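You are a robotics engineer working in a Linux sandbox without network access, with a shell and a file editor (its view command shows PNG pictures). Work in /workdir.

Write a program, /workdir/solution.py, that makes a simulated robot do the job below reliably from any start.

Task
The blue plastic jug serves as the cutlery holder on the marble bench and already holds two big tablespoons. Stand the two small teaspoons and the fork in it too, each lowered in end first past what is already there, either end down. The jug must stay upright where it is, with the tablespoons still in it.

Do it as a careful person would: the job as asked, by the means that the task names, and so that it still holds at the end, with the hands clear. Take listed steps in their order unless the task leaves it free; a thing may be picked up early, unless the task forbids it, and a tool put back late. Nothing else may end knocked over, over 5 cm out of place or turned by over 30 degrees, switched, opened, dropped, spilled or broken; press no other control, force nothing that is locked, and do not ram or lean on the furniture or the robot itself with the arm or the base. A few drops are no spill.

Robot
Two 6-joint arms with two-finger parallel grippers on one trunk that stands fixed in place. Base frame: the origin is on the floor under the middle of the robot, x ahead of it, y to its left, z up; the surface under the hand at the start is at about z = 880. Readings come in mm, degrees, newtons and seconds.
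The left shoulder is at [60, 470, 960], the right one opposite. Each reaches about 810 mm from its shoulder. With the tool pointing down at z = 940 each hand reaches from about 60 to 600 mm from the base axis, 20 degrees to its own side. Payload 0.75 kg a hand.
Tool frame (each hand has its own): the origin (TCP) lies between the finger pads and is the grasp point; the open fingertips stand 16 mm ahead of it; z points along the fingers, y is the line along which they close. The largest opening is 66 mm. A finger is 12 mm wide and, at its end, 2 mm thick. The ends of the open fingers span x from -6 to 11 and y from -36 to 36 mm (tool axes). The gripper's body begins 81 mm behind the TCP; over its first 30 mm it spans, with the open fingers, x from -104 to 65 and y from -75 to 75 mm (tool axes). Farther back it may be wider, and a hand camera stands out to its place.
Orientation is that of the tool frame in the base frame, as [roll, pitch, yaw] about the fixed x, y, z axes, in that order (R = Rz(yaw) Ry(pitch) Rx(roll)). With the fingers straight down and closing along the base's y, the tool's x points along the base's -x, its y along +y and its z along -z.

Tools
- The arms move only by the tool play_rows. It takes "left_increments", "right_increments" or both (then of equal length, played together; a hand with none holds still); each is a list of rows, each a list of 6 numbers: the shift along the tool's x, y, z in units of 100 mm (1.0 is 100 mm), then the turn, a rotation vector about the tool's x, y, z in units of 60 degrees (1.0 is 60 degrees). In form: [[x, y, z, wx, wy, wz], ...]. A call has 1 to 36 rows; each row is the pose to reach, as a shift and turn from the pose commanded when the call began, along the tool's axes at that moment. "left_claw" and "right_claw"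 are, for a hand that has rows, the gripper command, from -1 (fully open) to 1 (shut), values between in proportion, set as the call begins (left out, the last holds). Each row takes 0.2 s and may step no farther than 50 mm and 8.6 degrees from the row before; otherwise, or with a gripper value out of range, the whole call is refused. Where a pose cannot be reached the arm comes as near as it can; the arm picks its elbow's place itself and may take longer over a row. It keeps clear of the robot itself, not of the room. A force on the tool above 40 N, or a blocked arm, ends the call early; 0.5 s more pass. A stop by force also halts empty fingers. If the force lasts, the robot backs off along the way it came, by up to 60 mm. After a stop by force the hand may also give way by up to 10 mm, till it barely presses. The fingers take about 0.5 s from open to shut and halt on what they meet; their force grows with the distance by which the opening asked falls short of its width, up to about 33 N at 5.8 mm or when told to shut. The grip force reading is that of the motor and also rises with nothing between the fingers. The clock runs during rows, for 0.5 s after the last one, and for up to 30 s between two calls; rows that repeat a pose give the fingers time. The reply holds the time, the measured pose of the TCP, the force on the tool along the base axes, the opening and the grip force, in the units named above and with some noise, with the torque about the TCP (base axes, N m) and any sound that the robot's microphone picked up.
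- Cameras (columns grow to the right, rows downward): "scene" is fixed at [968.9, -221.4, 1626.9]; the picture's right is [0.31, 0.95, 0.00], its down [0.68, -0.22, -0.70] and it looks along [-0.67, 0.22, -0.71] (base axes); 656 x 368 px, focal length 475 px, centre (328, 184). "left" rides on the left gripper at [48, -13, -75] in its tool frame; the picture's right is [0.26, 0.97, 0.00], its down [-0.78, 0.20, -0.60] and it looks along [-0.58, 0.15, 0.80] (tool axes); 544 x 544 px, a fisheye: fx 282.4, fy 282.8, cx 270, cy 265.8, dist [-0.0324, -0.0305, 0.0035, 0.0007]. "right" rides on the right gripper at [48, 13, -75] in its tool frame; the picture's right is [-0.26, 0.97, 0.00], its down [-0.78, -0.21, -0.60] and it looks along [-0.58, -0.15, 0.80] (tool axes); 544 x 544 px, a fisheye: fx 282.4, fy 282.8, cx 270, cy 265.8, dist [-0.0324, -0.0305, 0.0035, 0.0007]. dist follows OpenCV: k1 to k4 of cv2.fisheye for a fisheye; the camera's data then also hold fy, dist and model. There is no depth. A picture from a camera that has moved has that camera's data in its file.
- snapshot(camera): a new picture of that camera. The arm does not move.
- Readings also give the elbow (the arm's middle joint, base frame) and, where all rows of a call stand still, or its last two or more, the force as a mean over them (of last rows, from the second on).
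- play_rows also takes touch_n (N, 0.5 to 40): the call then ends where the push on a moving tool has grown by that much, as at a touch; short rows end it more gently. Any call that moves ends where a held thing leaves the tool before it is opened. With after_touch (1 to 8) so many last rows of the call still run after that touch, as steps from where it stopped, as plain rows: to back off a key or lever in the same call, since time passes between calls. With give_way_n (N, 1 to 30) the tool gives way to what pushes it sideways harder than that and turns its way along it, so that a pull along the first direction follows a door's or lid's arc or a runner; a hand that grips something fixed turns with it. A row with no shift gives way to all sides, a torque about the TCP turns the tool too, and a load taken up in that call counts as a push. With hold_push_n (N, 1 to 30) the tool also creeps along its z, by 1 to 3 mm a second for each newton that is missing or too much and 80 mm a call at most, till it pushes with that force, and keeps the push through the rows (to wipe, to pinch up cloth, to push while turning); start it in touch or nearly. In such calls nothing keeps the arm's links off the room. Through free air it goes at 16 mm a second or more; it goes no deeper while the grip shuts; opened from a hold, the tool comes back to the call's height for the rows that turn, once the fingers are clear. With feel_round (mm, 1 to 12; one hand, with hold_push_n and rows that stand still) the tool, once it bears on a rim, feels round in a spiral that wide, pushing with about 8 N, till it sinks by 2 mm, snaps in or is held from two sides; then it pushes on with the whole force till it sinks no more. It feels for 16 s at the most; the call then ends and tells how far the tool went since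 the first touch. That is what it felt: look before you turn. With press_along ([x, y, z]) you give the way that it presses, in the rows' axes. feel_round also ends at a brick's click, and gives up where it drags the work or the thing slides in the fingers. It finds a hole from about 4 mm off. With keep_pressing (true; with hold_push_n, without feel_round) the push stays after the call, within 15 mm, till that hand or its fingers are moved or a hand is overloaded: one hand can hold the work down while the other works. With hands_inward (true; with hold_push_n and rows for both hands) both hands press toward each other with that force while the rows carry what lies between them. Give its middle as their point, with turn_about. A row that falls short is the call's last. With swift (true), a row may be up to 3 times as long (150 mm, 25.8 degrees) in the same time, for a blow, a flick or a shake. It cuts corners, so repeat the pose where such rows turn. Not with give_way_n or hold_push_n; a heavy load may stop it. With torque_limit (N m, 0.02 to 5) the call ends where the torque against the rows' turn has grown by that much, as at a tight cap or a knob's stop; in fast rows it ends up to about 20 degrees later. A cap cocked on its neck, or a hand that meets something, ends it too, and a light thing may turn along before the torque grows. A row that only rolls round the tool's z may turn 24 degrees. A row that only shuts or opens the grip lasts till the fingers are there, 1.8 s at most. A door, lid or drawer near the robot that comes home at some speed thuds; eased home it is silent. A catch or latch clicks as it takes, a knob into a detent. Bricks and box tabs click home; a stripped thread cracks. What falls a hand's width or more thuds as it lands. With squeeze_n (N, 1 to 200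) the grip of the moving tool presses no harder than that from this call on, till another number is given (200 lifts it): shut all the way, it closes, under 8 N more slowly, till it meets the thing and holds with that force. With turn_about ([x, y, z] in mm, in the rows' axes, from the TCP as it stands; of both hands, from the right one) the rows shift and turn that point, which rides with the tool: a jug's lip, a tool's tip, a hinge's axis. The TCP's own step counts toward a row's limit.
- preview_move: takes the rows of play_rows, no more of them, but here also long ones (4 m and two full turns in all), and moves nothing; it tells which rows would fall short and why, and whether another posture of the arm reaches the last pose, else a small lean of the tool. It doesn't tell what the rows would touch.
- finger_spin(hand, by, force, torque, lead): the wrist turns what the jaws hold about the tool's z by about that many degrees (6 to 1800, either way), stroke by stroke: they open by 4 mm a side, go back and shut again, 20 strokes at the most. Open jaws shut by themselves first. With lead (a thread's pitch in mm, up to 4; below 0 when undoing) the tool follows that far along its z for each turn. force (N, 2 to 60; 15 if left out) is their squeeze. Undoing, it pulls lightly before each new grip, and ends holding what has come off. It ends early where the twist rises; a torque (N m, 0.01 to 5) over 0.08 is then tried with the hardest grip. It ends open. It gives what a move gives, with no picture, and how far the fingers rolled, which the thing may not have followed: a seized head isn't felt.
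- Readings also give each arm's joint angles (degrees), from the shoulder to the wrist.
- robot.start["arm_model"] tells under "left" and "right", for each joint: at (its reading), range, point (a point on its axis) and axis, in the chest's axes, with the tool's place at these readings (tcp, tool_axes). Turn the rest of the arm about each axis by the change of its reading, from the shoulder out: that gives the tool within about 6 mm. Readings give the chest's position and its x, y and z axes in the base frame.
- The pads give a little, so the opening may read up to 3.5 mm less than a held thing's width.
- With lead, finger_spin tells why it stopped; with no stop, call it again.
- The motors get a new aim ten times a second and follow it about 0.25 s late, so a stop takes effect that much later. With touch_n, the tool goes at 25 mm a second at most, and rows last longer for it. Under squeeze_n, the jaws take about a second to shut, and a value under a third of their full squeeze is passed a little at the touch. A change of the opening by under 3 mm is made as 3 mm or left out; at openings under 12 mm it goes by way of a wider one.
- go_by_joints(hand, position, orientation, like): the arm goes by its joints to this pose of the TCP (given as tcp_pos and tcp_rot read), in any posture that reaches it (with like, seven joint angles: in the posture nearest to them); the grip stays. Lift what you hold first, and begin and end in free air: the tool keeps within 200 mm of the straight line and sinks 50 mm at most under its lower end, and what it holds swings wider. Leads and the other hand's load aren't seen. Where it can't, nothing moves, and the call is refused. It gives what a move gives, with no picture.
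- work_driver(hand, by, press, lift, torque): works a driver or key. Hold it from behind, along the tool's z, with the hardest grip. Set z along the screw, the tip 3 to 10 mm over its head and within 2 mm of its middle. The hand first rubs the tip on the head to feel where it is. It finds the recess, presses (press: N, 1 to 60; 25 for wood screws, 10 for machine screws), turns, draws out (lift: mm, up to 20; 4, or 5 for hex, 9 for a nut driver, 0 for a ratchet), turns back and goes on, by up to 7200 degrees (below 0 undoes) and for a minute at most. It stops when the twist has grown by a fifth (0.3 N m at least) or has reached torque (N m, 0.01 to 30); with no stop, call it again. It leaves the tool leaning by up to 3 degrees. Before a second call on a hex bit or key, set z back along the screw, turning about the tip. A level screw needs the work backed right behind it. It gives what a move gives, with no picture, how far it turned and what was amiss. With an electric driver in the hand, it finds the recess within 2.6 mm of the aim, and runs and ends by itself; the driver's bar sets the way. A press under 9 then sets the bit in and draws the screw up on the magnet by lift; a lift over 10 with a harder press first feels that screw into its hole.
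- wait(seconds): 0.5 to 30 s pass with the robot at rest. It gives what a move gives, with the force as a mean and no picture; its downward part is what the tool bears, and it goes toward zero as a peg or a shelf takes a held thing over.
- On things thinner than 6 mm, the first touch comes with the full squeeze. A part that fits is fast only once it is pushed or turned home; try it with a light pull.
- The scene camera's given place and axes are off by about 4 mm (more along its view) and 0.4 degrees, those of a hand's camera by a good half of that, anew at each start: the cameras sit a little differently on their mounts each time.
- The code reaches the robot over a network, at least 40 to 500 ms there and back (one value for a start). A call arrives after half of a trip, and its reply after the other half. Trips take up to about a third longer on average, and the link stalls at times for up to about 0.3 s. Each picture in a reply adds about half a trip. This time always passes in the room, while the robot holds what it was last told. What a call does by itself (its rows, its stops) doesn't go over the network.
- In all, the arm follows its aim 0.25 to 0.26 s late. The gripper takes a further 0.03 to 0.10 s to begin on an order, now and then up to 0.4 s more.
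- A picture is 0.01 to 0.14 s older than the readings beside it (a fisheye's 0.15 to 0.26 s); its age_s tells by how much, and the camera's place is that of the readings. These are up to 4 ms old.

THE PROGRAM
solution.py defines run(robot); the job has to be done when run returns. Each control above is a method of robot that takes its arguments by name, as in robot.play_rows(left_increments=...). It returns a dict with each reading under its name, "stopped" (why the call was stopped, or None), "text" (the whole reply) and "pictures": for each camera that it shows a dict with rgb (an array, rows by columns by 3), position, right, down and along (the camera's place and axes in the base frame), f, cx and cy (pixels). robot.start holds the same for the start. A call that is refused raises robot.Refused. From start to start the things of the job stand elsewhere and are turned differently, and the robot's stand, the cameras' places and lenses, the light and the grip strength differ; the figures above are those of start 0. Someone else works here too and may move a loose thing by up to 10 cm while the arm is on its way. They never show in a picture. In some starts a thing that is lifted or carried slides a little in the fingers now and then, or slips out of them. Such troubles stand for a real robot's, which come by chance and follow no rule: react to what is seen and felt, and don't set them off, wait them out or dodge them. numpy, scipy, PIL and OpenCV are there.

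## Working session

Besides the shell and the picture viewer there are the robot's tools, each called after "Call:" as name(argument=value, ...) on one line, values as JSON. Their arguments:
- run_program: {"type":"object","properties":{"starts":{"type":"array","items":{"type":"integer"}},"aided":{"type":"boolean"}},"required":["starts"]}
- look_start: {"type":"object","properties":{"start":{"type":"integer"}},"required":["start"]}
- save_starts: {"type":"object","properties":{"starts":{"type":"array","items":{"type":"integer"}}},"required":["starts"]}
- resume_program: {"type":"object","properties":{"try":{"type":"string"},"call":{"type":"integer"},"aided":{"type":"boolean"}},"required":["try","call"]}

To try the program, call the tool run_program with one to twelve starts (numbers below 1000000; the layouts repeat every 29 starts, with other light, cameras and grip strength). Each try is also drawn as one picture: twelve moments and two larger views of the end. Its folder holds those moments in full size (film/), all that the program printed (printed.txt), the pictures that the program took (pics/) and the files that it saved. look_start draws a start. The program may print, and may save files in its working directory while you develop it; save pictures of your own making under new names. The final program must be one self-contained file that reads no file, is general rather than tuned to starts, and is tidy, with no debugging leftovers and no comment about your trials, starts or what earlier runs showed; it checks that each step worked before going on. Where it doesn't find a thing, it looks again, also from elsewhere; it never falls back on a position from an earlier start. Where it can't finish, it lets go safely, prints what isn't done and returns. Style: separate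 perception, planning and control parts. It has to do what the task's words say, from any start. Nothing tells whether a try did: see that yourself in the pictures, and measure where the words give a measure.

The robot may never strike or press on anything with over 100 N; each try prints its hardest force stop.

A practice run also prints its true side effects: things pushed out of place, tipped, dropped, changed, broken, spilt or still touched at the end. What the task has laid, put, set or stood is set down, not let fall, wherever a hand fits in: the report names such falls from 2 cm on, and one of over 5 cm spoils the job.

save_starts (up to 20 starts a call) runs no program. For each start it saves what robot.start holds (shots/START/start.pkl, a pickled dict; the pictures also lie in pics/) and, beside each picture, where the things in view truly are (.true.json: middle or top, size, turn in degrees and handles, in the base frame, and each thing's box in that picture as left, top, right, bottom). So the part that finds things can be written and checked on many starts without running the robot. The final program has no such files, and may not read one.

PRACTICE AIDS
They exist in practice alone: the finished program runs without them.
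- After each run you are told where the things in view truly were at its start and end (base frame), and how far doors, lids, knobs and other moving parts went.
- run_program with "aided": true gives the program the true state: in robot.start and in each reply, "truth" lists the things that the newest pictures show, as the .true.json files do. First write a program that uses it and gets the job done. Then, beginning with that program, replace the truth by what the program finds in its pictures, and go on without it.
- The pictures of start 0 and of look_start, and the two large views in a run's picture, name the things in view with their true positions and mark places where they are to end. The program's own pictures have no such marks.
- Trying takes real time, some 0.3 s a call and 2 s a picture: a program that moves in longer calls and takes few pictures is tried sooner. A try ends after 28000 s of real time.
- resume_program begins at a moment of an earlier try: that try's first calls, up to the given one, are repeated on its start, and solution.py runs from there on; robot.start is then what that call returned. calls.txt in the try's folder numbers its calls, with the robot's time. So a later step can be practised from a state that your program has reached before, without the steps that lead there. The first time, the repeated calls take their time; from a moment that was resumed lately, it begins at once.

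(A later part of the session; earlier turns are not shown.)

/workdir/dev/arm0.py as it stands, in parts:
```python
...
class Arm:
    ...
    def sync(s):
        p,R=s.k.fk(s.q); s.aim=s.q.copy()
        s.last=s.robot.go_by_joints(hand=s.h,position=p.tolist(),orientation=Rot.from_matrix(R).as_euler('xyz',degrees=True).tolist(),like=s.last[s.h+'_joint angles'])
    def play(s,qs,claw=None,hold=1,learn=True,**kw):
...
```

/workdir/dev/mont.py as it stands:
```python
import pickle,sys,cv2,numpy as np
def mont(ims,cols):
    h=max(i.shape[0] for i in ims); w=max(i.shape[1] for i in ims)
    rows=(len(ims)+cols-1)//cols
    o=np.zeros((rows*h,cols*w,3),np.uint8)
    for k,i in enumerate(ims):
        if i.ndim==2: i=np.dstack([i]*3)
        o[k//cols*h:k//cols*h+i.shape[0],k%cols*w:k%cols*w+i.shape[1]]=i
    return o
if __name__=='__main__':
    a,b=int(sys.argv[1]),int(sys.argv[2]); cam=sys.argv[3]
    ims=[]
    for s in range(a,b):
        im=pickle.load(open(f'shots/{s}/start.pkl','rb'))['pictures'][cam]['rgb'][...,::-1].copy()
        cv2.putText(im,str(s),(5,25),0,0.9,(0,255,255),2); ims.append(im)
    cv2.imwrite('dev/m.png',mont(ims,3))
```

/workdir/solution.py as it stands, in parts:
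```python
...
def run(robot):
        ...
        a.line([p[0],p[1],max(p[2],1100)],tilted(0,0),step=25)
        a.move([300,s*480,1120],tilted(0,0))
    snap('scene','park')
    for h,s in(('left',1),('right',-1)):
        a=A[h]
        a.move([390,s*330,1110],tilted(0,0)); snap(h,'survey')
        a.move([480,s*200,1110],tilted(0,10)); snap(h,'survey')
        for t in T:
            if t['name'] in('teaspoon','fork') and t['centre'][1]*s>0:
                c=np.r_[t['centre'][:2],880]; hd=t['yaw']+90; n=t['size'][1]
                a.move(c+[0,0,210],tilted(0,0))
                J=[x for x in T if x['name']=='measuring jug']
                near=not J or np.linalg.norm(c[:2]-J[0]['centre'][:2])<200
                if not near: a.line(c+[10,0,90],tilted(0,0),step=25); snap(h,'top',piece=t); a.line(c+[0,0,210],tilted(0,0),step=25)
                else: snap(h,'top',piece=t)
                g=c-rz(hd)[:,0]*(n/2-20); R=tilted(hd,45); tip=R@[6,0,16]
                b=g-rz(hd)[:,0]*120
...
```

View /workdir/dev/m.png

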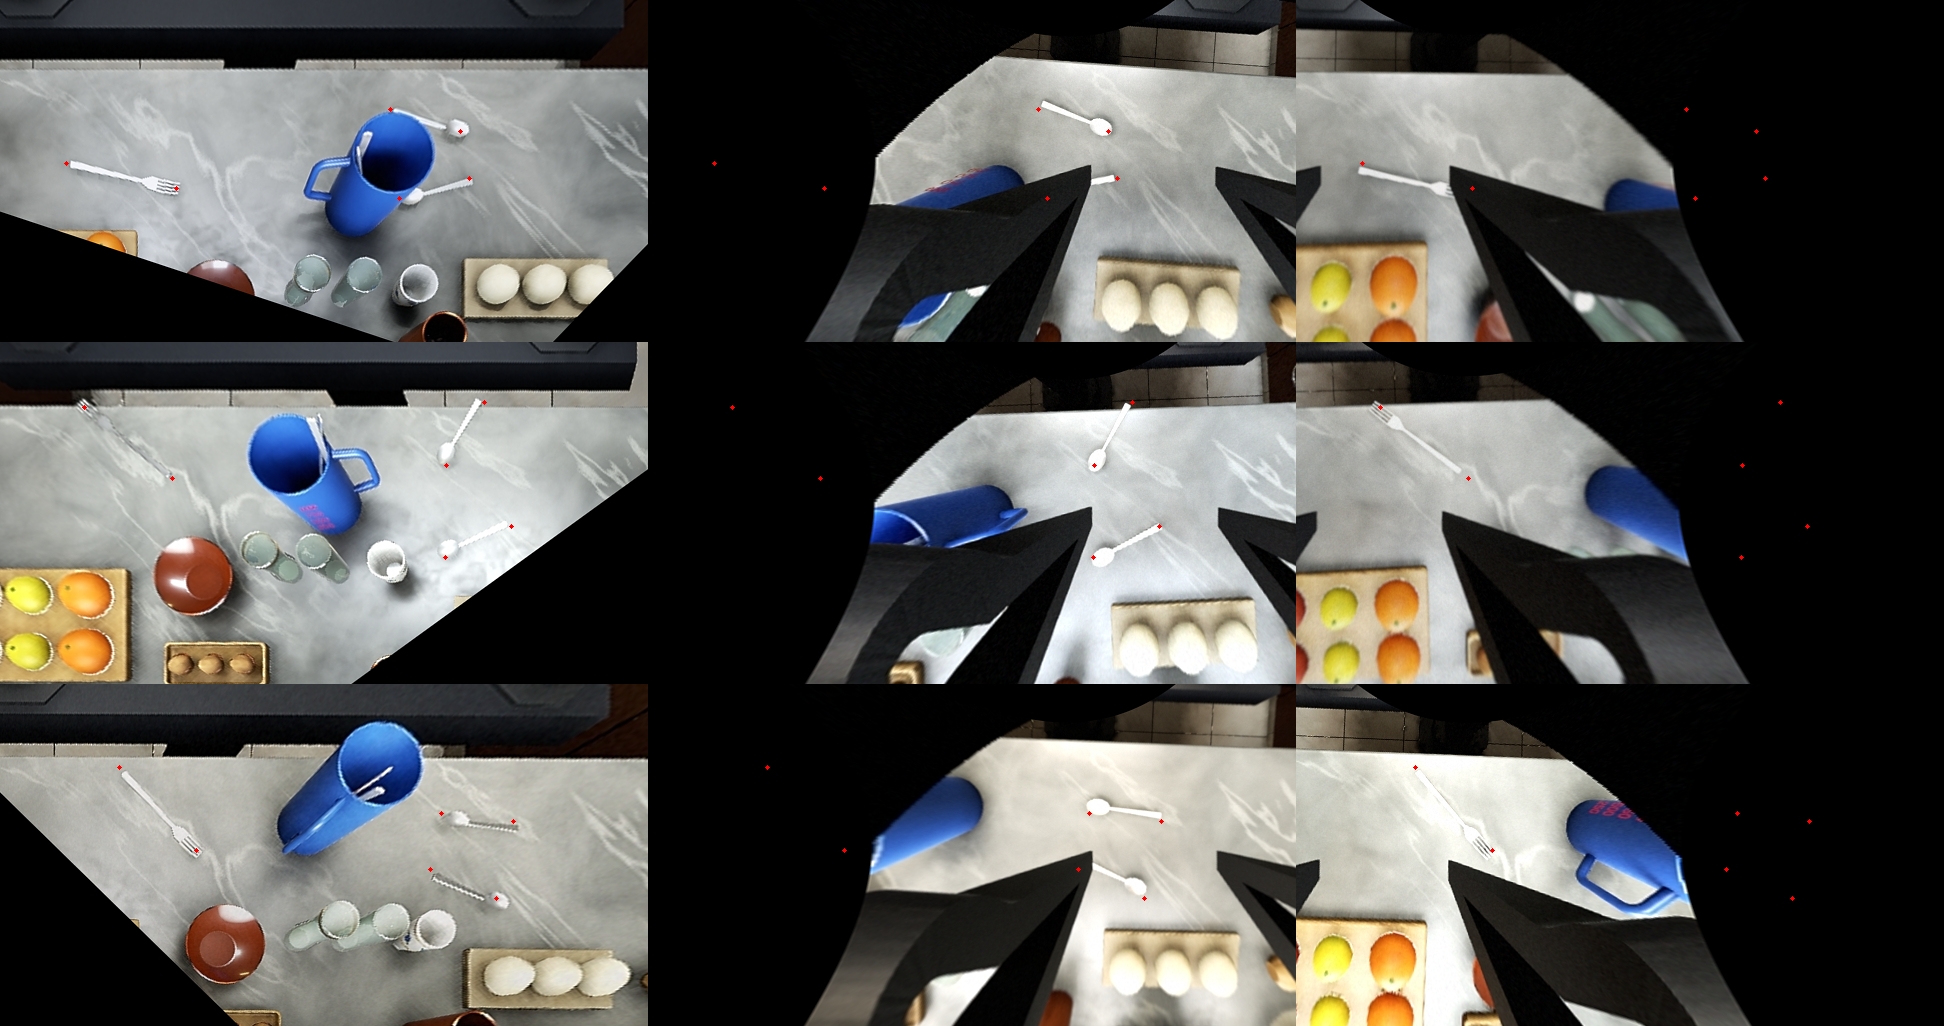

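```bash
mkdir -p /workdir/src; cd /workdir; cat > src/a_head.py <<'E'
"""Stand two teaspoons and a fork in the blue jug that holds the tablespoons.

A piece is pinched by the edges of its handle with the tool leaning along it, so that it sticks out
ahead of the fingers.  It can then be hung end first and lowered to the jug's floor on the side
that is free.  A piece that cannot be taken that way where it lies is first laid down afresh.

Units are mm and degrees, in the base frame unless said otherwise.
"""
from dataclasses import dataclass, field, replace
from itertools import product

import cv2
import numpy as np
from scipy.ndimage import distance_transform_edt, map_coordinates
from scipy.optimize import least_squares, minimize
from scipy.spatial.transform import Rotation

UP = np.array([0.0, 0.0, 1.0])
BENCH_Z = 880.0
WORK_AREA = ((170.0, -620.0), (760.0, 640.0))

JUG_HEIGHT = 130.0
JUG_RIM_RADIUS = 58.0
JUG_BASE_RADIUS = 47.0
JUG_WALL = 3.0
JUG_FLOOR = 4.0
JUG_HANDLE_REACH = 107.0
TABLESPOON_TOP = 182.0


# ----------------------------------------------------------------------------------------------
# Geometry
# ----------------------------------------------------------------------------------------------

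def rot_z(angle):
    c, s = np.cos(np.radians(angle)), np.sin(np.radians(angle))
    return np.array([[c, -s, 0.0], [s, c, 0.0], [0.0, 0.0, 1.0]])


def rot_y(angle):
    c, s = np.cos(np.radians(angle)), np.sin(np.radians(angle))
    return np.array([[c, 0.0, s], [0.0, 1.0, 0.0], [-s, 0.0, c]])


def turn(vector):
    """Rotation matrix of a rotation vector."""
    return Rotation.from_rotvec(vector, degrees=True).as_matrix()


def turn_vector(matrix):
    return Rotation.from_matrix(matrix).as_rotvec(degrees=True)


def toward(heading):
    """Level unit vectors along the given headings."""
    angle = np.radians(heading)
    return np.stack([np.cos(angle), np.sin(angle), np.zeros_like(angle)], -1)


def heading_of(vector):
    return np.degrees(np.arctan2(vector[..., 1], vector[..., 0]))


def wrap(angle):
    return (angle + 180.0) % 360.0 - 180.0


def level_distance(a, b):
    return np.linalg.norm(np.asarray(a)[..., :2] - np.asarray(b)[..., :2], axis=-1)


def leaning_tool(heading, lean):
    """Tool axes with the fingers leaning from straight down toward a heading, camera behind them."""
    return rot_z(heading) @ rot_y(180.0 - lean)


def finger_points(opening, side, pad=0.0):
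    """Points on the long edges of one finger, in tool axes."""
    z = np.array([16.0, 4.0, -8.0, -20.0, -35.0, -50.0, -65.0, -81.0])
    half_width = np.interp(-z, [-16, 40, 52, 65, 81], [6, 24, 32, 32, 24]) + pad
    thickness = np.interp(-z, [-16, 50], [2, 25]) + pad
    z[0] += pad
    return np.concatenate([np.c_[edge * half_width, side * (opening / 2 + out), z]
                           for edge in (-1, 1) for out in (np.full(len(z), -pad), thickness)])


@dataclass(frozen=True, eq=False)
class Shape:
    """Outline of a thing: points, their outward normals and the part that each belongs to."""
    name: str
    length: float
    points: np.ndarray
    normals: np.ndarray
    parts: np.ndarray


def cutlery_shape(name, profile):
    """Outline of a flat piece from its half width along its length, handle end first."""
    x, half = np.array(profile, float).T
    arc = np.r_[0, np.cumsum(np.hypot(np.diff(x), np.diff(half)))]
    at = np.arange(1.25, arc[-1], 2.5)
    side, ahead = (np.c_[np.interp(s, arc, x), np.interp(s, arc, half)] for s in (at, at + 0.1))
    normal = (ahead - side)[:, ::-1] * [-1, 1]
    normal /= np.linalg.norm(normal, axis=1, keepdims=True)
    neck = x[1:][np.argmin(np.where(half[1:] > 0, half[1:], np.inf)[:len(x) // 2 + 1])]
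    part = np.where(side[:, 0] > neck, 2, 0)
    points = np.c_[np.r_[side, side * [1, -1]], np.zeros(2 * len(side))]
    normals = np.c_[np.r_[normal, normal * [1, -1]], np.zeros(2 * len(side))]
    return Shape(name, x[-1] - x[0], points, normals, np.r_[part, part + 1])


TEASPOON = cutlery_shape("teaspoon", [(-62, 0), (-62, 5.4), (24.4, 2.7)] + [
    (43 - 19 * np.cos(a), 13.5 * np.sin(a)) for a in np.linspace(0.35, np.pi, 14)])
FORK = cutlery_shape("fork", [(-96, 0), (-96, 5.7), (30, 3), (45, 11), (75, 11), (96, 10)])
PIECE_Z = 4.0
E
cat > src/b_see.py <<'E'


# ----------------------------------------------------------------------------------------------
# Perception
# ----------------------------------------------------------------------------------------------

class Camera:
    """Where a camera is and how it maps points to pixels.

    A hand's camera is truly turned by some degrees about the TCP (the pivot) from where it is
    read; that unknown turn is called the twist.
    """

    def __init__(self, data, pivot=None):
        self.position = np.array(data["position"], float)
        self.axes = np.array([data["right"], data["down"], data["along"]], float)
        self.focal = np.array([data["f"], data.get("fy", data["f"])])
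        self.centre = np.array([data["cx"], data["cy"]])
        self.distortion = data.get("dist")
        self.pivot = self.position if pivot is None else pivot

    def project(self, points, twist=None):
        points = np.asarray(points, float)
        if twist is not None:
            points = self.pivot + (points - self.pivot) @ turn(twist)
        local = (points - self.position) @ self.axes.T
        if self.distortion is None:
            scale = 1.0 / np.maximum(local[..., 2], 1e-6)
        else:
            radius = np.hypot(local[..., 0], local[..., 1]) + 1e-9
            angle = np.minimum(np.arctan2(radius, local[..., 2]), 1.4)
            scale = angle * np.polyval([*self.distortion[::-1], 1.0], angle ** 2) / radius
        return self.centre + self.focal * local[..., :2] * scale[..., None]


class View(Camera):
    """A picture with its camera; `usable` leaves out the lens's dark border and the fingers."""

    def __init__(self, picture, hand_pose=None, opening=None):
        super().__init__(picture, None if hand_pose is None else hand_pose[0])
        self.rgb = np.ascontiguousarray(picture["rgb"][..., :3], np.float32)
        self.grey = self.rgb.mean(axis=2)
        self.on_hand = hand_pose is not None
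        usable = np.zeros(self.grey.shape, np.uint8)
        usable[2:-2, 2:-2] = 1
        if self.on_hand:
            rows, columns = np.indices(usable.shape)
            usable[np.hypot(columns - self.centre[0], rows - self.centre[1]) > 272] = 0
            for side in (-1, 1):
                corners = hand_pose[0] + finger_points(opening, side, 2.5) @ hand_pose[1].T
                cv2.fillConvexPoly(usable, cv2.convexHull(self.project(corners).astype(np.int32)), 0)
        self.usable = usable

    @staticmethod
    def sample(image, pixels):
        flat = pixels.reshape(len(pixels), -1, 2).astype(np.float32)
        values = cv2.remap(image, flat[..., 0], flat[..., 1], cv2.INTER_LINEAR)
        return values.reshape(pixels.shape[:-1] + image.shape[2:])

    def shows(self, pixels):
        return self.sample(self.usable, pixels) > 0


class Grid:
    """Square cells over a level rectangle; rows run along x and columns along y."""

    def __init__(self, low, high, cell, z):
        self.low, self.cell = np.array(low[:2], float), cell
        x, y = np.meshgrid(np.arange(low[0], high[0], cell), np.arange(low[1], high[1], cell),
                           indexing="ij")
        self.points = np.stack([x, y, np.full_like(x, z)], -1)

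    def read(self, values, points):
        index = (np.asarray(points)[..., :2] - self.low) / self.cell
        return map_coordinates(values, np.moveaxis(index, -1, 0), order=1, mode="nearest")


@dataclass
class Piece:
    """A piece of cutlery lying level; its heading runs from the handle to the head."""
    shape: Shape
    centre: np.ndarray
    heading: float
    score: float = 0.0

    def at(self, from_handle_end):
        offset = np.asarray(from_handle_end, float)[..., None] - self.shape.length / 2
        return self.centre + offset * toward(self.heading)

    def spine(self):
        return self.at(np.linspace(0, self.shape.length, 13))

    def distance(self, points):
        along = (np.asarray(points) - self.centre) @ toward(self.heading)
        return level_distance(points, self.at(np.clip(along + self.shape.length / 2, 0, self.shape.length)))


class OutlineFit:
    """Place of a level outline and the camera's twist, from the edges in one or more views.

    The views of one fit are taken with the hand in much the same posture, so they share the twist.
    The state is position (3), heading and twist (3).
    """

    def __init__(self, shape, centre, heading, spread):
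        self.shape = shape
        self.state = np.r_[centre, heading, 0.0, 0.0, 0.0]
        self.prior, self.spread = self.state.copy(), np.array(spread, float)
        self.matches = []

    centre = property(lambda self: self.state[:3].copy())
    heading = property(lambda self: self.state[3])
    twist = property(lambda self: self.state[4:].copy())

    @staticmethod
    def pixels(view, state, points):
        return view.project(state[:3] + points @ rot_z(state[3]).T, state[4:])

    def add(self, view, image=None):
        """Take in one more view; returns for each outline point how well an edge bears it out."""
        image = cv2.GaussianBlur(view.grey if image is None else image, (0, 0), 0.7)
        self.matches.append(None)
        for reach in (6.0, 4.0, 2.5, 2.0):
            self.matches[-1] = self._match(view, image, reach)[0]
            self.state = least_squares(self._misfit, self.state, x_scale=self.spread, max_nfev=12).x
        return self._match(view, image, 2.0)[1]

    def _match(self, view, image, reach):
        points, normals = self.shape.points, self.shape.normals
        at = self.pixels(view, self.state, points)
        tangent = self.pixels(view, self.state, points + 0.1 * np.cross(UP, normals)) - at
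        across = tangent[:, ::-1] * [1, -1] / np.linalg.norm(tangent, axis=1, keepdims=True)
        steps = np.arange(-reach - 0.5, reach + 0.75, 0.25)
        probe = at[:, None] + steps[:, None] * across[:, None]
        profile = view.sample(image, probe)
        slope = np.abs(profile[:, 4:] - profile[:, :-4])
        steps = steps[2:-2]
        best = np.argmax(slope * np.exp(-0.5 * (steps / reach) ** 2), axis=1)
        contrast = slope[np.arange(len(best)), best]
        strength = contrast ** 2 / (contrast ** 2 + EDGE_CONTRAST ** 2)
        seen = view.shows(probe).all(axis=1)
        support = np.where(seen, strength * np.exp(-0.5 * (steps[best] / 1.2) ** 2), np.nan)
        edge = at + steps[best, None] * across
        return (view, points[seen], edge[seen], across[seen], strength[seen]), support

    def _misfit(self, state):
        misfit = [(state - self.prior) / self.spread]
        for view, points, edge, across, strength in self.matches:
            gap = np.sum((self.pixels(view, state, points) - edge) * across, axis=1)
            misfit.append(0.7 * np.sqrt(strength) * gap / (1 + gap ** 2) ** 0.25)
        return np.concatenate(misfit)


EDGE_CONTRAST = 5.0
HAND_SPREAD = (40, 40, 7, 20, 3, 3, 3)
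SCENE_SPREAD = (40, 40, 4, 20, 0.01, 0.01, 0.01)


def edge_field(view, grid, twist):
    """Edges of the view laid on the grid, as two channels that hold the doubled edge direction."""
    pixels = view.project(grid.points, twist)
    top = cv2.GaussianBlur(view.sample(view.grey, pixels), (0, 0), 0.6)
    valid = cv2.erode(view.shows(pixels).astype(np.uint8), np.ones((3, 3), np.uint8))
    dx, dy = np.gradient(top)
    weight = valid / (dx ** 2 + dy ** 2 + (0.9 * EDGE_CONTRAST) ** 2)
    return [cv2.GaussianBlur(c * weight, (0, 0), 0.5) for c in (dx ** 2 - dy ** 2, 2 * dx * dy)]


def outline_kernels(shape, heading, cell):
    points = shape.points @ rot_z(heading).T / cell
    doubled = np.radians(2 * (heading_of(shape.normals) + heading))
    half = np.ceil(np.abs(points[:, :2]).max(axis=0)).astype(int) + 1
    corner = np.floor(points[:, :2]).astype(int)
    kernels = np.zeros((2, *(2 * half + 1)), np.float32)
    for step in product((0, 1), repeat=2):
        share = np.prod(1 - np.abs(points[:, :2] - corner - step), axis=1) / len(points)
        for kernel, value in zip(kernels, (np.cos(doubled), np.sin(doubled))):
            np.add.at(kernel, tuple((corner + half + step).T), share * value)
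    return kernels


def outline_guesses(view, shape, grid, headings, count, twist=None):
    """The places on the grid where the shape's outline best matches the view's edges."""
    edges = edge_field(view, grid, twist)
    best = np.full(grid.points.shape[:2], -1.0, np.float32)
    best_heading = np.zeros_like(best)
    for heading in headings:
        score = sum(cv2.filter2D(channel, -1, kernel, borderType=cv2.BORDER_CONSTANT)
                    for channel, kernel in zip(edges, outline_kernels(shape, heading, grid.cell)))
        best_heading[score > best] = heading
        best = np.maximum(best, score)
    peaks = np.argwhere((best == cv2.dilate(best, np.ones((13, 13), np.uint8))) & (best > 0.15))
    peaks = sorted(map(tuple, peaks), key=lambda peak: -best[peak])[:count]
    return [Piece(shape, grid.points[p].copy(), float(best_heading[p]), float(best[p])) for p in peaks]


def outline_score(shape, support):
    """How well a piece is borne out: all of its parts must show, hidden points count for little."""
    support = np.where(np.isnan(support), 0.3, support)
    by_part = [support[shape.parts == part].mean() for part in np.unique(shape.parts)]
    return 0.6 * support.mean() + 0.4 * min(by_part)


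def find_pieces(view, low, high, shapes=(TEASPOON, FORK)):
    """Cutlery that lies on the bench within a rectangle, the surest first."""
    grid = Grid(low, high, 1.6, BENCH_Z + PIECE_Z)
    found = []
    for shape in shapes:
        for guess in outline_guesses(view, shape, grid, np.arange(0, 360, 3.0), 8):
            fit = OutlineFit(shape, guess.centre, guess.heading, HAND_SPREAD if view.on_hand else SCENE_SPREAD)
            score = outline_score(shape, fit.add(view))
            guess.fit = fit; guess.coarse = guess.score; guess.score = score
            found.append(guess)
    kept = []
    for piece in sorted(found, key=lambda p: -p.score):
        if all(np.median(other.distance(piece.spine())) > 8 for other in kept):
            kept.append(piece)
    return kept
E
cat > dev/lib.py <<'E'
import glob,pickle,json,sys,time,os
os.environ['OMP_NUM_THREADS']='1'
src=''.join(open(f).read() for f in sorted(glob.glob('/workdir/src/[a-y]_*.py')))
import types
S=types.ModuleType('S'); sys.modules['S']=S
exec(compile(src,'/workdir/dev/all.py','exec'),S.__dict__); open('/workdir/dev/all.py','w').write(src)
from S import *
from mont import mont
np.set_printoptions(suppress=True,precision=1,linewidth=220)
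cv2.setNumThreads(1)
def start(s):
    st=pickle.load(open(f'/workdir/shots/{s}/start.pkl','rb')); T={}
    for c in('scene','left','right'):
        for x in json.load(open(f'/workdir/shots/{s}/pics/000_{c}.true.json'))['things']: T[x['name']+str(x.get('centre'))]=x
    return st,list(T.values())
def pose_of(r,h): return np.array(r[h+'_tcp_pos'],float),Rotation.from_euler('xyz',r[h+'_tcp_rot'],degrees=True).as_matrix()
def start_view(st,c): return View(st['pictures'][c]) if c=='scene' else View(st['pictures'][c],pose_of(st,c),66)
E
cat > dev/t_find.py <<'E'
from lib import *
def ev(s,v,T,tag):
    t0=time.time()
    lo,hi=((200,-450),(650,560)) if not v.on_hand else (np.maximum(v.position[:2]-[150,300],(180,-600)),v.position[:2]+[300,300])
    P=find_pieces(v,lo,hi); o=''; used=set()
    for t in T:
        if t['name'] in('teaspoon','fork'):
            sh=TEASPOON if t['name']=='teaspoon' else FORK
            tp=Piece(sh,np.array(t['centre']),t['yaw']+90); vis=v.shows(v.project(tp.spine())).mean()
            m=[i for i,p in enumerate(P) if p.shape is sh and level_distance(p.centre,t['centre'])<30 and abs(wrap(p.heading-t['yaw']-90))<15]
            if m: used.add(m[0]); p=P[m[0]]; o+=f" {t['name'][0]} {p.score:.2f}/{p.coarse:.2f} v{vis:.1f} z{p.fit.centre[2]-884:+.0f}|"
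            elif vis>.3: o+=f" {t['name'][0]} MISS v{vis:.1f}|"
    F=[p for i,p in enumerate(P) if i not in used][:1]
    print(s,tag,o,'false',[(p.shape.name[0],round(p.score,2),p.centre[:2].round().tolist()) for p in F for _ in [0]].__repr__().replace('np.float64',''),f'{time.time()-t0:.0f}s',flush=True)
if __name__=='__main__':
  for s in range(int(sys.argv[2]),int(sys.argv[3])):
    st,T=start(s)
    ev(s,start_view(st,sys.argv[1]),T,sys.argv[1])
E
cd dev; (python3 t_find.py scene 0 29 > o1.txt &  python3 t_find.py left 0 29 > o2.txt; wait); cat o1.txt o2.txt
```

```text
0 scene  t 0.70/0.59 v1.0 z+0| t 0.82/0.77 v1.0 z+1| f 0.87/0.76 v1.0 z-1| false [('f', (0.64), [282.0, 163.0])] 4s
1 scene  t 0.78/0.59 v1.0 z-0| t 0.65/0.48 v1.0 z-0| f 0.89/0.69 v1.0 z-1| false [('t', (0.7), [467.0, 97.0])] 3s
2 scene  t 0.85/0.70 v1.0 z-0| t 0.66/0.51 v1.0 z-0| f 0.65/0.49 v1.0 z-1| false [('t', (0.61), [568.0, -367.0])] 4s
3 scene  t 0.80/0.61 v1.0 z+1| t 0.81/0.61 v1.0 z+2| f 0.89/0.65 v1.0 z-0| false [('t', (0.57), [574.0, -376.0])] 3s
4 scene  t 0.81/0.64 v1.0 z+1| t 0.83/0.68 v1.0 z+0| f MISS v1.0| false [('f', (0.7), [618.0, -333.0])] 3s
5 scene  t MISS v1.0| t MISS v1.0| f 0.85/0.67 v1.0 z+0| false [('t', (0.64), [326.0, 113.0])] 4s
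6 scene  t 0.91/0.76 v1.0 z+1| t 0.87/0.73 v1.0 z+1| f 0.88/0.61 v1.0 z-0| false [('f', (0.74), [536.0, 72.0])] 4s
7 scene  t 0.84/0.76 v1.0 z-1| t MISS v1.0| f MISS v1.0| false [('f', (0.75), [342.0, -149.0])] 3s
8 scene  t 0.84/0.66 v1.0 z-0| t 0.87/0.74 v1.0 z+0| f MISS v1.0| false [('t', (0.71), [346.0, 22.0])] 3s
9 scene  t 0.64/0.48 v1.0 z-0| t 0.89/0.52 v1.0 z+1| f 0.84/0.60 v1.0 z-0| false [('t', (0.72), [438.0, 107.0])] 4s
10 scene  t 0.66/0.68 v1.0 z-1| t 0.88/0.66 v1.0 z+1| f 0.86/0.74 v1.0 z-1| false [('t', (0.71), [347.0, 78.0])] 4s
11 scene  t 0.82/0.66 v1.0 z-0| t 0.73/0.64 v1.0 z-0| f 0.82/0.64 v1.0 z-1| false [('f', (0.67), [298.0, 144.0])] 4s
12 scene  t 0.77/0.61 v1.0 z+1| t 0.81/0.70 v1.0 z+2| f MISS v1.0| false [('t', (0.62), [600.0, -96.0])] 4s
13 scene  t 0.76/0.62 v1.0 z+1| t 0.75/0.70 v1.0 z-0| f 0.80/0.70 v1.0 z-1| false [('t', (0.74), [482.0, 521.0])] 4s
14 scene  t 0.71/0.62 v1.0 z-0| t 0.70/0.63 v1.0 z+1| f 0.92/0.82 v1.0 z-0| false [('t', (0.76), [406.0, -88.0])] 4s
15 scene  t MISS v1.0| t 0.70/0.53 v1.0 z-2| f 0.83/0.77 v1.0 z-1| false [('f', (0.67), [302.0, 323.0])] 4s
16 scene  t 0.88/0.70 v1.0 z+1| t 0.93/0.85 v1.0 z+2| f 0.78/0.62 v1.0 z-1| false [('t', (0.79), [597.0, -327.0])] 3s
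17 scene  t 0.71/0.56 v1.0 z+0| t 0.69/0.53 v1.0 z+1| f 0.86/0.63 v1.0 z+0| false [('t', (0.71), [234.0, 52.0])] 4s
18 scene  t 0.78/0.71 v1.0 z-0| t 0.82/0.65 v1.0 z-1| f 0.93/0.69 v1.0 z-0| false [('f', (0.62), [274.0, -346.0])] 4s
19 scene  t 0.64/0.64 v1.0 z+0| t 0.77/0.79 v1.0 z+1| f MISS v1.0| false [('f', (0.72), [290.0, -15.0])] 4s
20 scene  t MISS v1.0| t 0.72/0.62 v1.0 z+0| f MISS v1.0| false [('f', (0.79), [518.0, 235.0])] 4s
21 scene  t 0.86/0.68 v1.0 z+0| t 0.82/0.74 v1.0 z-0| f MISS v1.0| false [('f', (0.76), [328.0, 30.0])] 3s
22 scene  t 0.72/0.50 v1.0 z-1| t MISS v1.0| f 0.86/0.67 v1.0 z-1| false [('t', (0.74), [283.0, 286.0])] 3s
23 scene  t 0.81/0.74 v1.0 z+1| t MISS v1.0| f 0.90/0.75 v1.0 z+0| false [('t', (0.53), [245.0, 246.0])] 3s
24 scene  t 0.79/0.62 v1.0 z-1| t 0.93/0.83 v1.0 z+1| f MISS v1.0| false [('t', (0.79), [405.0, 113.0])] 3s
25 scene  t 0.77/0.65 v1.0 z+2| t 0.93/0.83 v1.0 z+2| f 0.89/0.83 v1.0 z-1| false [('t', (0.77), [216.0, -258.0])] 3s
26 scene  t MISS v1.0| t 0.84/0.67 v1.0 z+0| f 0.88/0.59 v1.0 z-0| false [('t', (0.73), [258.0, 484.0])] 3s
27 scene  t 0.74/0.71 v1.0 z-0| t 0.77/0.73 v1.0 z+0| f 0.89/0.72 v1.0 z-0| false [('t', (0.74), [290.0, 286.0])] 3s
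28 scene  t MISS v1.0| t 0.81/0.69 v1.0 z+0| f 0.89/0.73 v1.0 z-1| false [('t', (0.72), [245.0, 264.0])] 3s
0 left  t 0.90/0.83 v1.0 z+7| t 0.86/0.71 v1.0 z+3| false [('f', (0.7), [282.0, 184.0])] 2s
1 left  t 0.91/0.84 v1.0 z+6| t 0.68/0.69 v1.0 z+3| f MISS v0.5| false [('f', (0.58), [335.0, 181.0])] 2s
2 left  t 0.85/0.75 v1.0 z+5| t MISS v0.6| false [('t', (0.69), [289.0, 79.0])] 2s
3 left  t 0.85/0.74 v1.0 z+7| t MISS v0.3| f MISS v0.6| false [('f', (0.65), [305.0, 422.0])] 2s
4 left  t 0.76/0.75 v1.0 z+12| t 0.81/0.77 v0.9 z+4| false [('t', (0.66), [561.0, 305.0])] 2s
5 left  t 0.94/0.79 v1.0 z+10| t 0.81/0.79 v1.0 z+4| false [('f', (0.77), [554.0, 394.0])] 2s
6 left  t 0.90/0.81 v1.0 z+9| t 0.76/0.73 v1.0 z+5| false [('f', (0.68), [193.0, 365.0])] 2s
7 left  t 0.60/0.50 v0.6 z+3| t 0.88/0.80 v1.0 z+3| false [('f', (0.55), [330.0, 283.0])] 2s
8 left  t 0.86/0.77 v1.0 z+4| t 0.88/0.82 v1.0 z+2| false [('f', (0.52), [215.0, 384.0])] 2s
9 left  t 0.95/0.85 v1.0 z+0| t MISS v1.0| false [('t', (0.9), [452.0, 385.0])] 2s
10 left  t 0.90/0.79 v1.0 z+5| t 0.86/0.77 v0.9 z+3| false [('f', (0.43), [204.0, 374.0])] 3s
11 left  t 0.89/0.83 v1.0 z+10| t MISS v0.9| false [('f', (0.55), [284.0, 259.0])] 2s
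12 left  t 0.81/0.68 v1.0 z+5| t MISS v0.5| false [('t', (0.59), [319.0, 306.0])] 2s
13 left  t 0.70/0.64 v1.0 z+8| t 0.81/0.72 v1.0 z+5| false [('t', (0.64), [619.0, 386.0])] 3s
14 left  t 0.52/0.49 v0.8 z+1| t 0.91/0.75 v1.0 z-0| false [('t', (0.45), [233.0, 327.0])] 2s
15 left  t 0.89/0.85 v1.0 z+5| t 0.53/0.60 v1.0 z+3| false [('t', (0.64), [594.0, 341.0])] 3s
16 left  t 0.92/0.84 v1.0 z+1| t 0.92/0.86 v1.0 z+1| false [('t', (0.47), [206.0, 361.0])] 2s
17 left  t 0.85/0.70 v1.0 z+10| t 0.87/0.71 v1.0 z+5| false [('f', (0.57), [194.0, 375.0])] 2s
18 left  t 0.90/0.80 v1.0 z+6| t 0.91/0.83 v1.0 z+6| false [('f', (0.71), [618.0, 421.0])] 3s
19 left  t 0.73/0.75 v1.0 z+10| t 0.76/0.70 v1.0 z+4| false [('t', (0.57), [342.0, 186.0])] 2s
20 left  t 0.67/0.70 v1.0 z+5| t 0.55/0.49 v0.5 z+1| false [('f', (0.6), [567.0, 446.0])] 2s
21 left  t 0.86/0.74 v1.0 z+12| t 0.91/0.87 v1.0 z+4| false [('f', (0.67), [542.0, 355.0])] 2s
22 left  t 0.87/0.81 v1.0 z+8| t 0.89/0.76 v1.0 z+6| false [('f', (0.72), [206.0, 451.0])] 2s
23 left  t 0.62/0.65 v0.8 z+7| t 0.80/0.76 v1.0 z+3| false [('t', (0.63), [342.0, 123.0])] 2s
24 left  t 0.87/0.78 v1.0 z+6| t MISS v1.0| false [('f', (0.77), [209.0, 448.0])] 2s
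25 left  t 0.92/0.86 v1.0 z+4| t 0.91/0.61 v1.0 z+4| false [('t', (0.48), [255.0, 121.0])] 2s
26 left  t 0.93/0.86 v1.0 z+6| t MISS v0.5| false [('t', (0.63), [410.0, 153.0])] 2s
27 left  t 0.88/0.81 v1.0 z+8| t 0.86/0.77 v1.0 z-1| false [('f', (0.49), [209.0, 378.0])] 2s
28 left  t 0.62/0.57 v1.0 z+5| t 0.95/0.83 v1.0 z+9| false [('f', (0.72), [560.0, 358.0])] 3s
```

```bash
cd /workdir/dev; cat > t_cal.py <<'E'
from lib import *
acc={'teaspoon':[],'fork':[]}
for s in range(40):
    st,T=start(s); v=start_view(st,'scene')
    for t in T:
        if t['name'] in acc:
            sh=TEASPOON if t['name']=='teaspoon' else FORK
            g=Grid(np.array(t['centre'])-130,np.array(t['centre'])+130,1.0,884)
            P=[p for p in outline_guesses(v,sh,g,[t['yaw']+90],10) if level_distance(p.centre,t['centre'])<15]
            if not P or P[0].score<0.6: continue
            f=OutlineFit(sh,P[0].centre,P[0].heading,(40,40,.1,20,.01,.01,.01)); f.add(v)
            a,b=np.meshgrid(np.arange(-110,110,.25),np.arange(-22,22,.25))
            im=v.sample(v.grey,v.project(f.centre+np.stack([a,b,0*a],-1)@rot_z(f.heading).T))
            acc[t['name']].append(im-np.median(im))
ims=[]
for k,a in acc.items():
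    m=np.mean(a,0); print(k,len(a)); im=np.clip(90+m*2.2,0,255).astype(np.uint8); im=cv2.resize(np.dstack([im]*3),None,fx=2,fy=2)
    for p in (TEASPOON if k=='teaspoon' else FORK).points: cv2.circle(im,(int((p[0]+110)*8),int((p[1]+22)*8)),1,(0,0,255),-1)
    ims.append(cv2.resize(im,None,fx=.9,fy=.9))
    row=m[84:92].mean(0); d=np.gradient(row); x=np.arange(-110,110,.25); print(x[d.argmax()],x[d.argmin()])
o=[]
for d in ('008_start0','008_start2','009_start15'):
    for r in pickle.load(open(f'../runs/{d}/log.pkl','rb')):
        if r['tag'] in('high','mid','low'): o.append(r['pic']['rgb'][0:280,140:404,::-1])
print(len(o))
cv2.imwrite('m.png',np.vstack([mont(ims,1),mont(o[:12],6)[:,:ims[0].shape[1]]]))
E
python3 t_cal.py
```

```text
teaspoon 30
-67.75 63.0
fork 22
-95.75 57.0
12
```

View /workdir/dev/m.png

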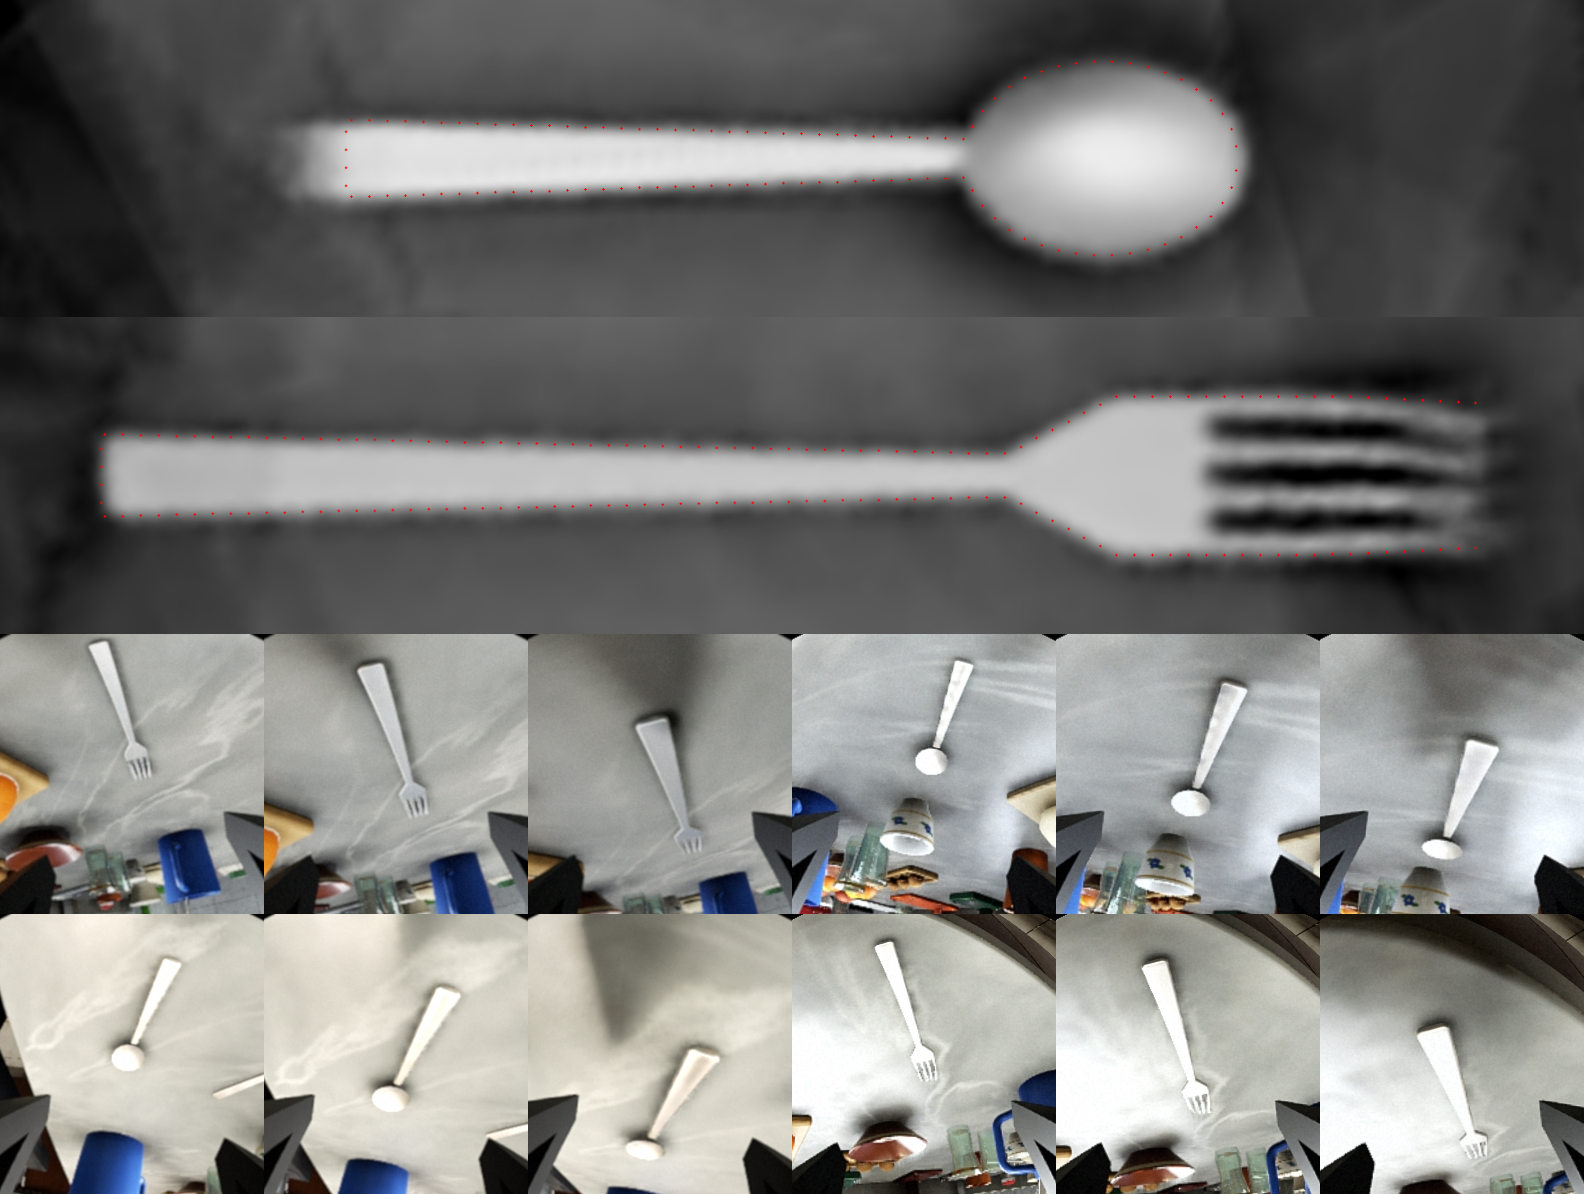

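```bash
cd /workdir; python3 - <<'E'
import re
p='src/a_head.py'; s=open(p).read()
s=s[:s.index('def cutlery_shape')]+'''def cutlery_shape(name, handle, head):
    """Outline of a flat piece from its half width along its length, handle end first."""
    x, half = np.array(handle + head, float).T
    arc = np.r_[0, np.cumsum(np.hypot(np.diff(x), np.diff(half)))]
    at = np.arange(1.25, arc[-1], 2.5)
    side, ahead = (np.c_[np.interp(s, arc, x), np.interp(s, arc, half)] for s in (at, at + 0.1))
    normal = (ahead - side)[:, ::-1] * [-1, 1]
    normal /= np.linalg.norm(normal, axis=1, keepdims=True)
    part = np.where(side[:, 0] > handle[-1][0], 2, 0)
    points = np.c_[np.r_[side, side * [1, -1]], np.zeros(2 * len(side))]
    normals = np.c_[np.r_[normal, normal * [1, -1]], np.zeros(2 * len(side))]
    return Shape(name, x[-1] - x[0], points, normals, np.r_[part, part + 1])


TEASPOON = cutlery_shape("teaspoon", [(-65, 0), (-65, 5.5), (26, 2.7)],
                         [(45.2 - 19.8 * np.cos(a), 14 * np.sin(a)) for a in np.linspace(0.4, np.pi, 14)])
FORK = cutlery_shape("fork", [(-96, 0), (-96, 5.7), (30, 3)], [(45, 11), (75, 11), (96, 9.3)])
PIECE_Z = 4.0
'''
open(p,'w').write(s)
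p='src/b_see.py'; s=open(p).read()
s=s.replace('''        across = tangent[:, ::-1] * [1, -1] / np.linalg.norm(tangent, axis=1, keepdims=True)
''','''        tangent /= np.linalg.norm(tangent, axis=1, keepdims=True)
        across = tangent[:, ::-1] * [-1, 1]
''')
s=s.replace("slope = np.abs(profile[:, 4:] - profile[:, :-4])","slope = np.maximum(profile[:, :-4] - profile[:, 4:], 0)")
s=s.replace('''        strength = contrast ** 2 / (contrast ** 2 + EDGE_CONTRAST ** 2)
        seen = view.shows(probe).all(axis=1)
        support = np.where(seen, strength * np.exp(-0.5 * (steps[best] / 1.2) ** 2), np.nan)
        edge = at + steps[best, None] * across
''','''        edge = at + steps[best, None] * across
        askew = np.diff(view.sample(image, edge[:, None] + [[-0.5], [0.5]] * tangent[:, None]))[:, 0]
        strength = contrast ** 2 / (contrast ** 2 + 4 * askew ** 2 + EDGE_CONTRAST ** 2)
        seen = view.shows(probe).all(axis=1)
        support = np.where(seen, strength * np.exp(-0.5 * (steps[best] / 1.0) ** 2), np.nan)
''')
s=s.replace('''as two channels that hold the doubled edge direction."""''','''as the two parts of a gradient that is cut to unit length."""''')
s=s.replace('''    weight = valid / (dx ** 2 + dy ** 2 + (0.9 * EDGE_CONTRAST) ** 2)
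    return [cv2.GaussianBlur(c * weight, (0, 0), 0.5) for c in (dx ** 2 - dy ** 2, 2 * dx * dy)]''','''    weight = valid / np.sqrt(dx ** 2 + dy ** 2 + (1.5 * EDGE_CONTRAST) ** 2)
    return [cv2.GaussianBlur(part * weight, (0, 0), 0.5) for part in (dx, dy)]''')
s=s.replace("    doubled = np.radians(2 * (heading_of(shape.normals) + heading))\n","    inward = -shape.normals @ rot_z(heading).T\n")
s=s.replace("zip(kernels, (np.cos(doubled), np.sin(doubled)))","zip(kernels, inward.T)")
s=s.replace("EDGE_CONTRAST = 5.0","EDGE_CONTRAST = 4.0")
open(p,'w').write(s)
E
cd dev; cat > t_find.py <<'E'
from lib import *
def ev(s,v,T,tag,res):
    lo,hi=((200,-450),(650,560)) if not v.on_hand else (np.maximum(v.position[:2]-[300,300],(180,-600)),np.minimum(v.position[:2]+[300,300],(700,640)))
    P=find_pieces(v,lo,hi); used=set()
    for t in T:
        if t['name'] in('teaspoon','fork'):
            sh=TEASPOON if t['name']=='teaspoon' else FORK
            tp=Piece(sh,np.array(t['centre']),t['yaw']+90); vis=v.shows(v.project(tp.spine())).mean()
            m=[i for i,p in enumerate(P) if p.shape is sh and level_distance(p.centre,t['centre'])<45 and abs(wrap(p.heading-t['yaw']-90))<20]
            if m: used.add(m[0])
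            if vis>.95: res.append(('T',round(P[m[0]].score,2) if m else 0,s,tag,t['name'][0],round(np.linalg.norm(v.position-t['centre']))))
    for p in [p for i,p in enumerate(P) if i not in used][:1]: res.append(('F',round(p.score,2),s,tag,p.shape.name[0],p.centre[:2].round().tolist()))
def summary(res):
    T=sorted([r for r in res if r[0]=='T'],key=lambda r:r[1]); F=sorted([r for r in res if r[0]=='F'],key=lambda r:-r[1])
    print('true',len(T),np.percentile([r[1] for r in T],[5,10,25,50,75]).round(2).tolist(),'false',np.percentile([r[1] for r in F],[50,75,90,100]).round(2).tolist())
    f=lambda L:' '.join(str([float(r[1]),*r[2:]]).replace(' ','').replace("'",'') for r in L)
    print(f(T[:14])); print(f(F[:8]))
if __name__=='__main__':
  res=[]
  if sys.argv[1]=='runs':
    for d in ('008_start0','008_start2','009_start15'):
        log=pickle.load(open(f'../runs/{d}/log.pkl','rb')); T=start(int(d.split('start')[1]))[1]
        for i,r in enumerate(log):
            if r['cam']!='scene': ev(d[4:],View(r['pic'],r['pose'],66),T,r['tag']+str(i),res)
  else:
    for s in range(int(sys.argv[2]),int(sys.argv[3])):
      st,T=start(s)
      for c in sys.argv[1].split(','): ev(s,start_view(st,c),T,c[0],res)
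  summary(res)
E
( (python3 t_find.py scene 0 29; python3 t_find.py runs) > o1.txt &  python3 t_find.py left,right 0 40 > o2.txt; wait); cat o1.txt o2.txt
```

```text
true 87 [0.0, 0.0, 0.5, 0.61, 0.74] false [0.45, 0.5, 0.55, 0.66]
[0.0,0,s,t,1045] [0.0,2,s,f,1136] [0.0,4,s,f,1025] [0.0,5,s,t,1481] [0.0,7,s,t,1078] [0.0,7,s,f,1434] [0.0,8,s,f,1043] [0.0,12,s,f,1004] [0.0,14,s,t,874] [0.0,15,s,t,1101] [0.0,19,s,f,1005] [0.0,20,s,t,1238] [0.0,21,s,f,1365] [0.0,22,s,t,1089]
[0.66,20,s,f,[518.0,243.0]] [0.56,11,s,f,[242.0,76.0]] [0.55,13,s,t,[478.0,518.0]] [0.55,26,s,t,[450.0,-141.0]] [0.53,24,s,t,[406.0,113.0]] [0.51,4,s,f,[613.0,-344.0]] [0.51,22,s,f,[267.0,43.0]] [0.5,0,s,f,[285.0,-215.0]]
true 39 [0.0, 0.0, 0.41, 0.77, 0.82] false [0.36, 0.38, 0.46, 0.66]
[0.0,start0,high8,t,730] [0.0,start0,mid9,t,706] [0.0,start0,low10,t,701] [0.0,start0,low10,f,180] [0.0,start15,high4,f,711] [0.0,start15,mid5,t,222] [0.0,start15,mid5,f,688] [0.0,start15,low6,t,150] [0.0,start15,low6,f,682] [0.26,start2,top3,t,276] [0.56,start15,high4,t,255] [0.63,start15,survey8,f,318] [0.67,start15,mid5,t,171] [0.68,start15,low13,f,181]
[0.66,start0,low10,f,[457.0,-341.0]] [0.65,start15,low6,t,[409.0,249.0]] [0.51,start0,survey2,t,[564.0,49.0]] [0.47,start0,survey1,t,[638.0,369.0]] [0.43,start0,top4,f,[542.0,2.0]] [0.42,start15,high11,f,[262.0,-138.0]] [0.39,start0,top7,t,[514.0,-138.0]] [0.39,start15,top3,t,[614.0,368.0]]
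true 72 [0.0, 0.54, 0.67, 0.78, 0.83] false [0.39, 0.46, 0.49, 0.54]
[0.0,12,r,t,389] [0.0,24,l,t,425] [0.0,26,r,f,361] [0.0,27,r,f,386] [0.0,38,r,f,390] [0.44,15,l,t,350] [0.51,35,l,t,392] [0.54,20,l,t,292] [0.57,29,l,t,363] [0.58,33,l,t,289] [0.59,39,l,t,413] [0.62,1,l,t,401] [0.63,19,l,t,377] [0.64,5,l,t,307]
[0.54,5,r,t,[254.0,174.0]] [0.52,3,l,f,[244.0,62.0]] [0.52,31,r,f,[262.0,-120.0]] [0.51,34,l,f,[366.0,32.0]] [0.5,11,r,f,[250.0,-133.0]] [0.5,38,l,f,[338.0,243.0]] [0.49,3,r,f,[268.0,-86.0]] [0.49,5,l,f,[374.0,607.0]]
```

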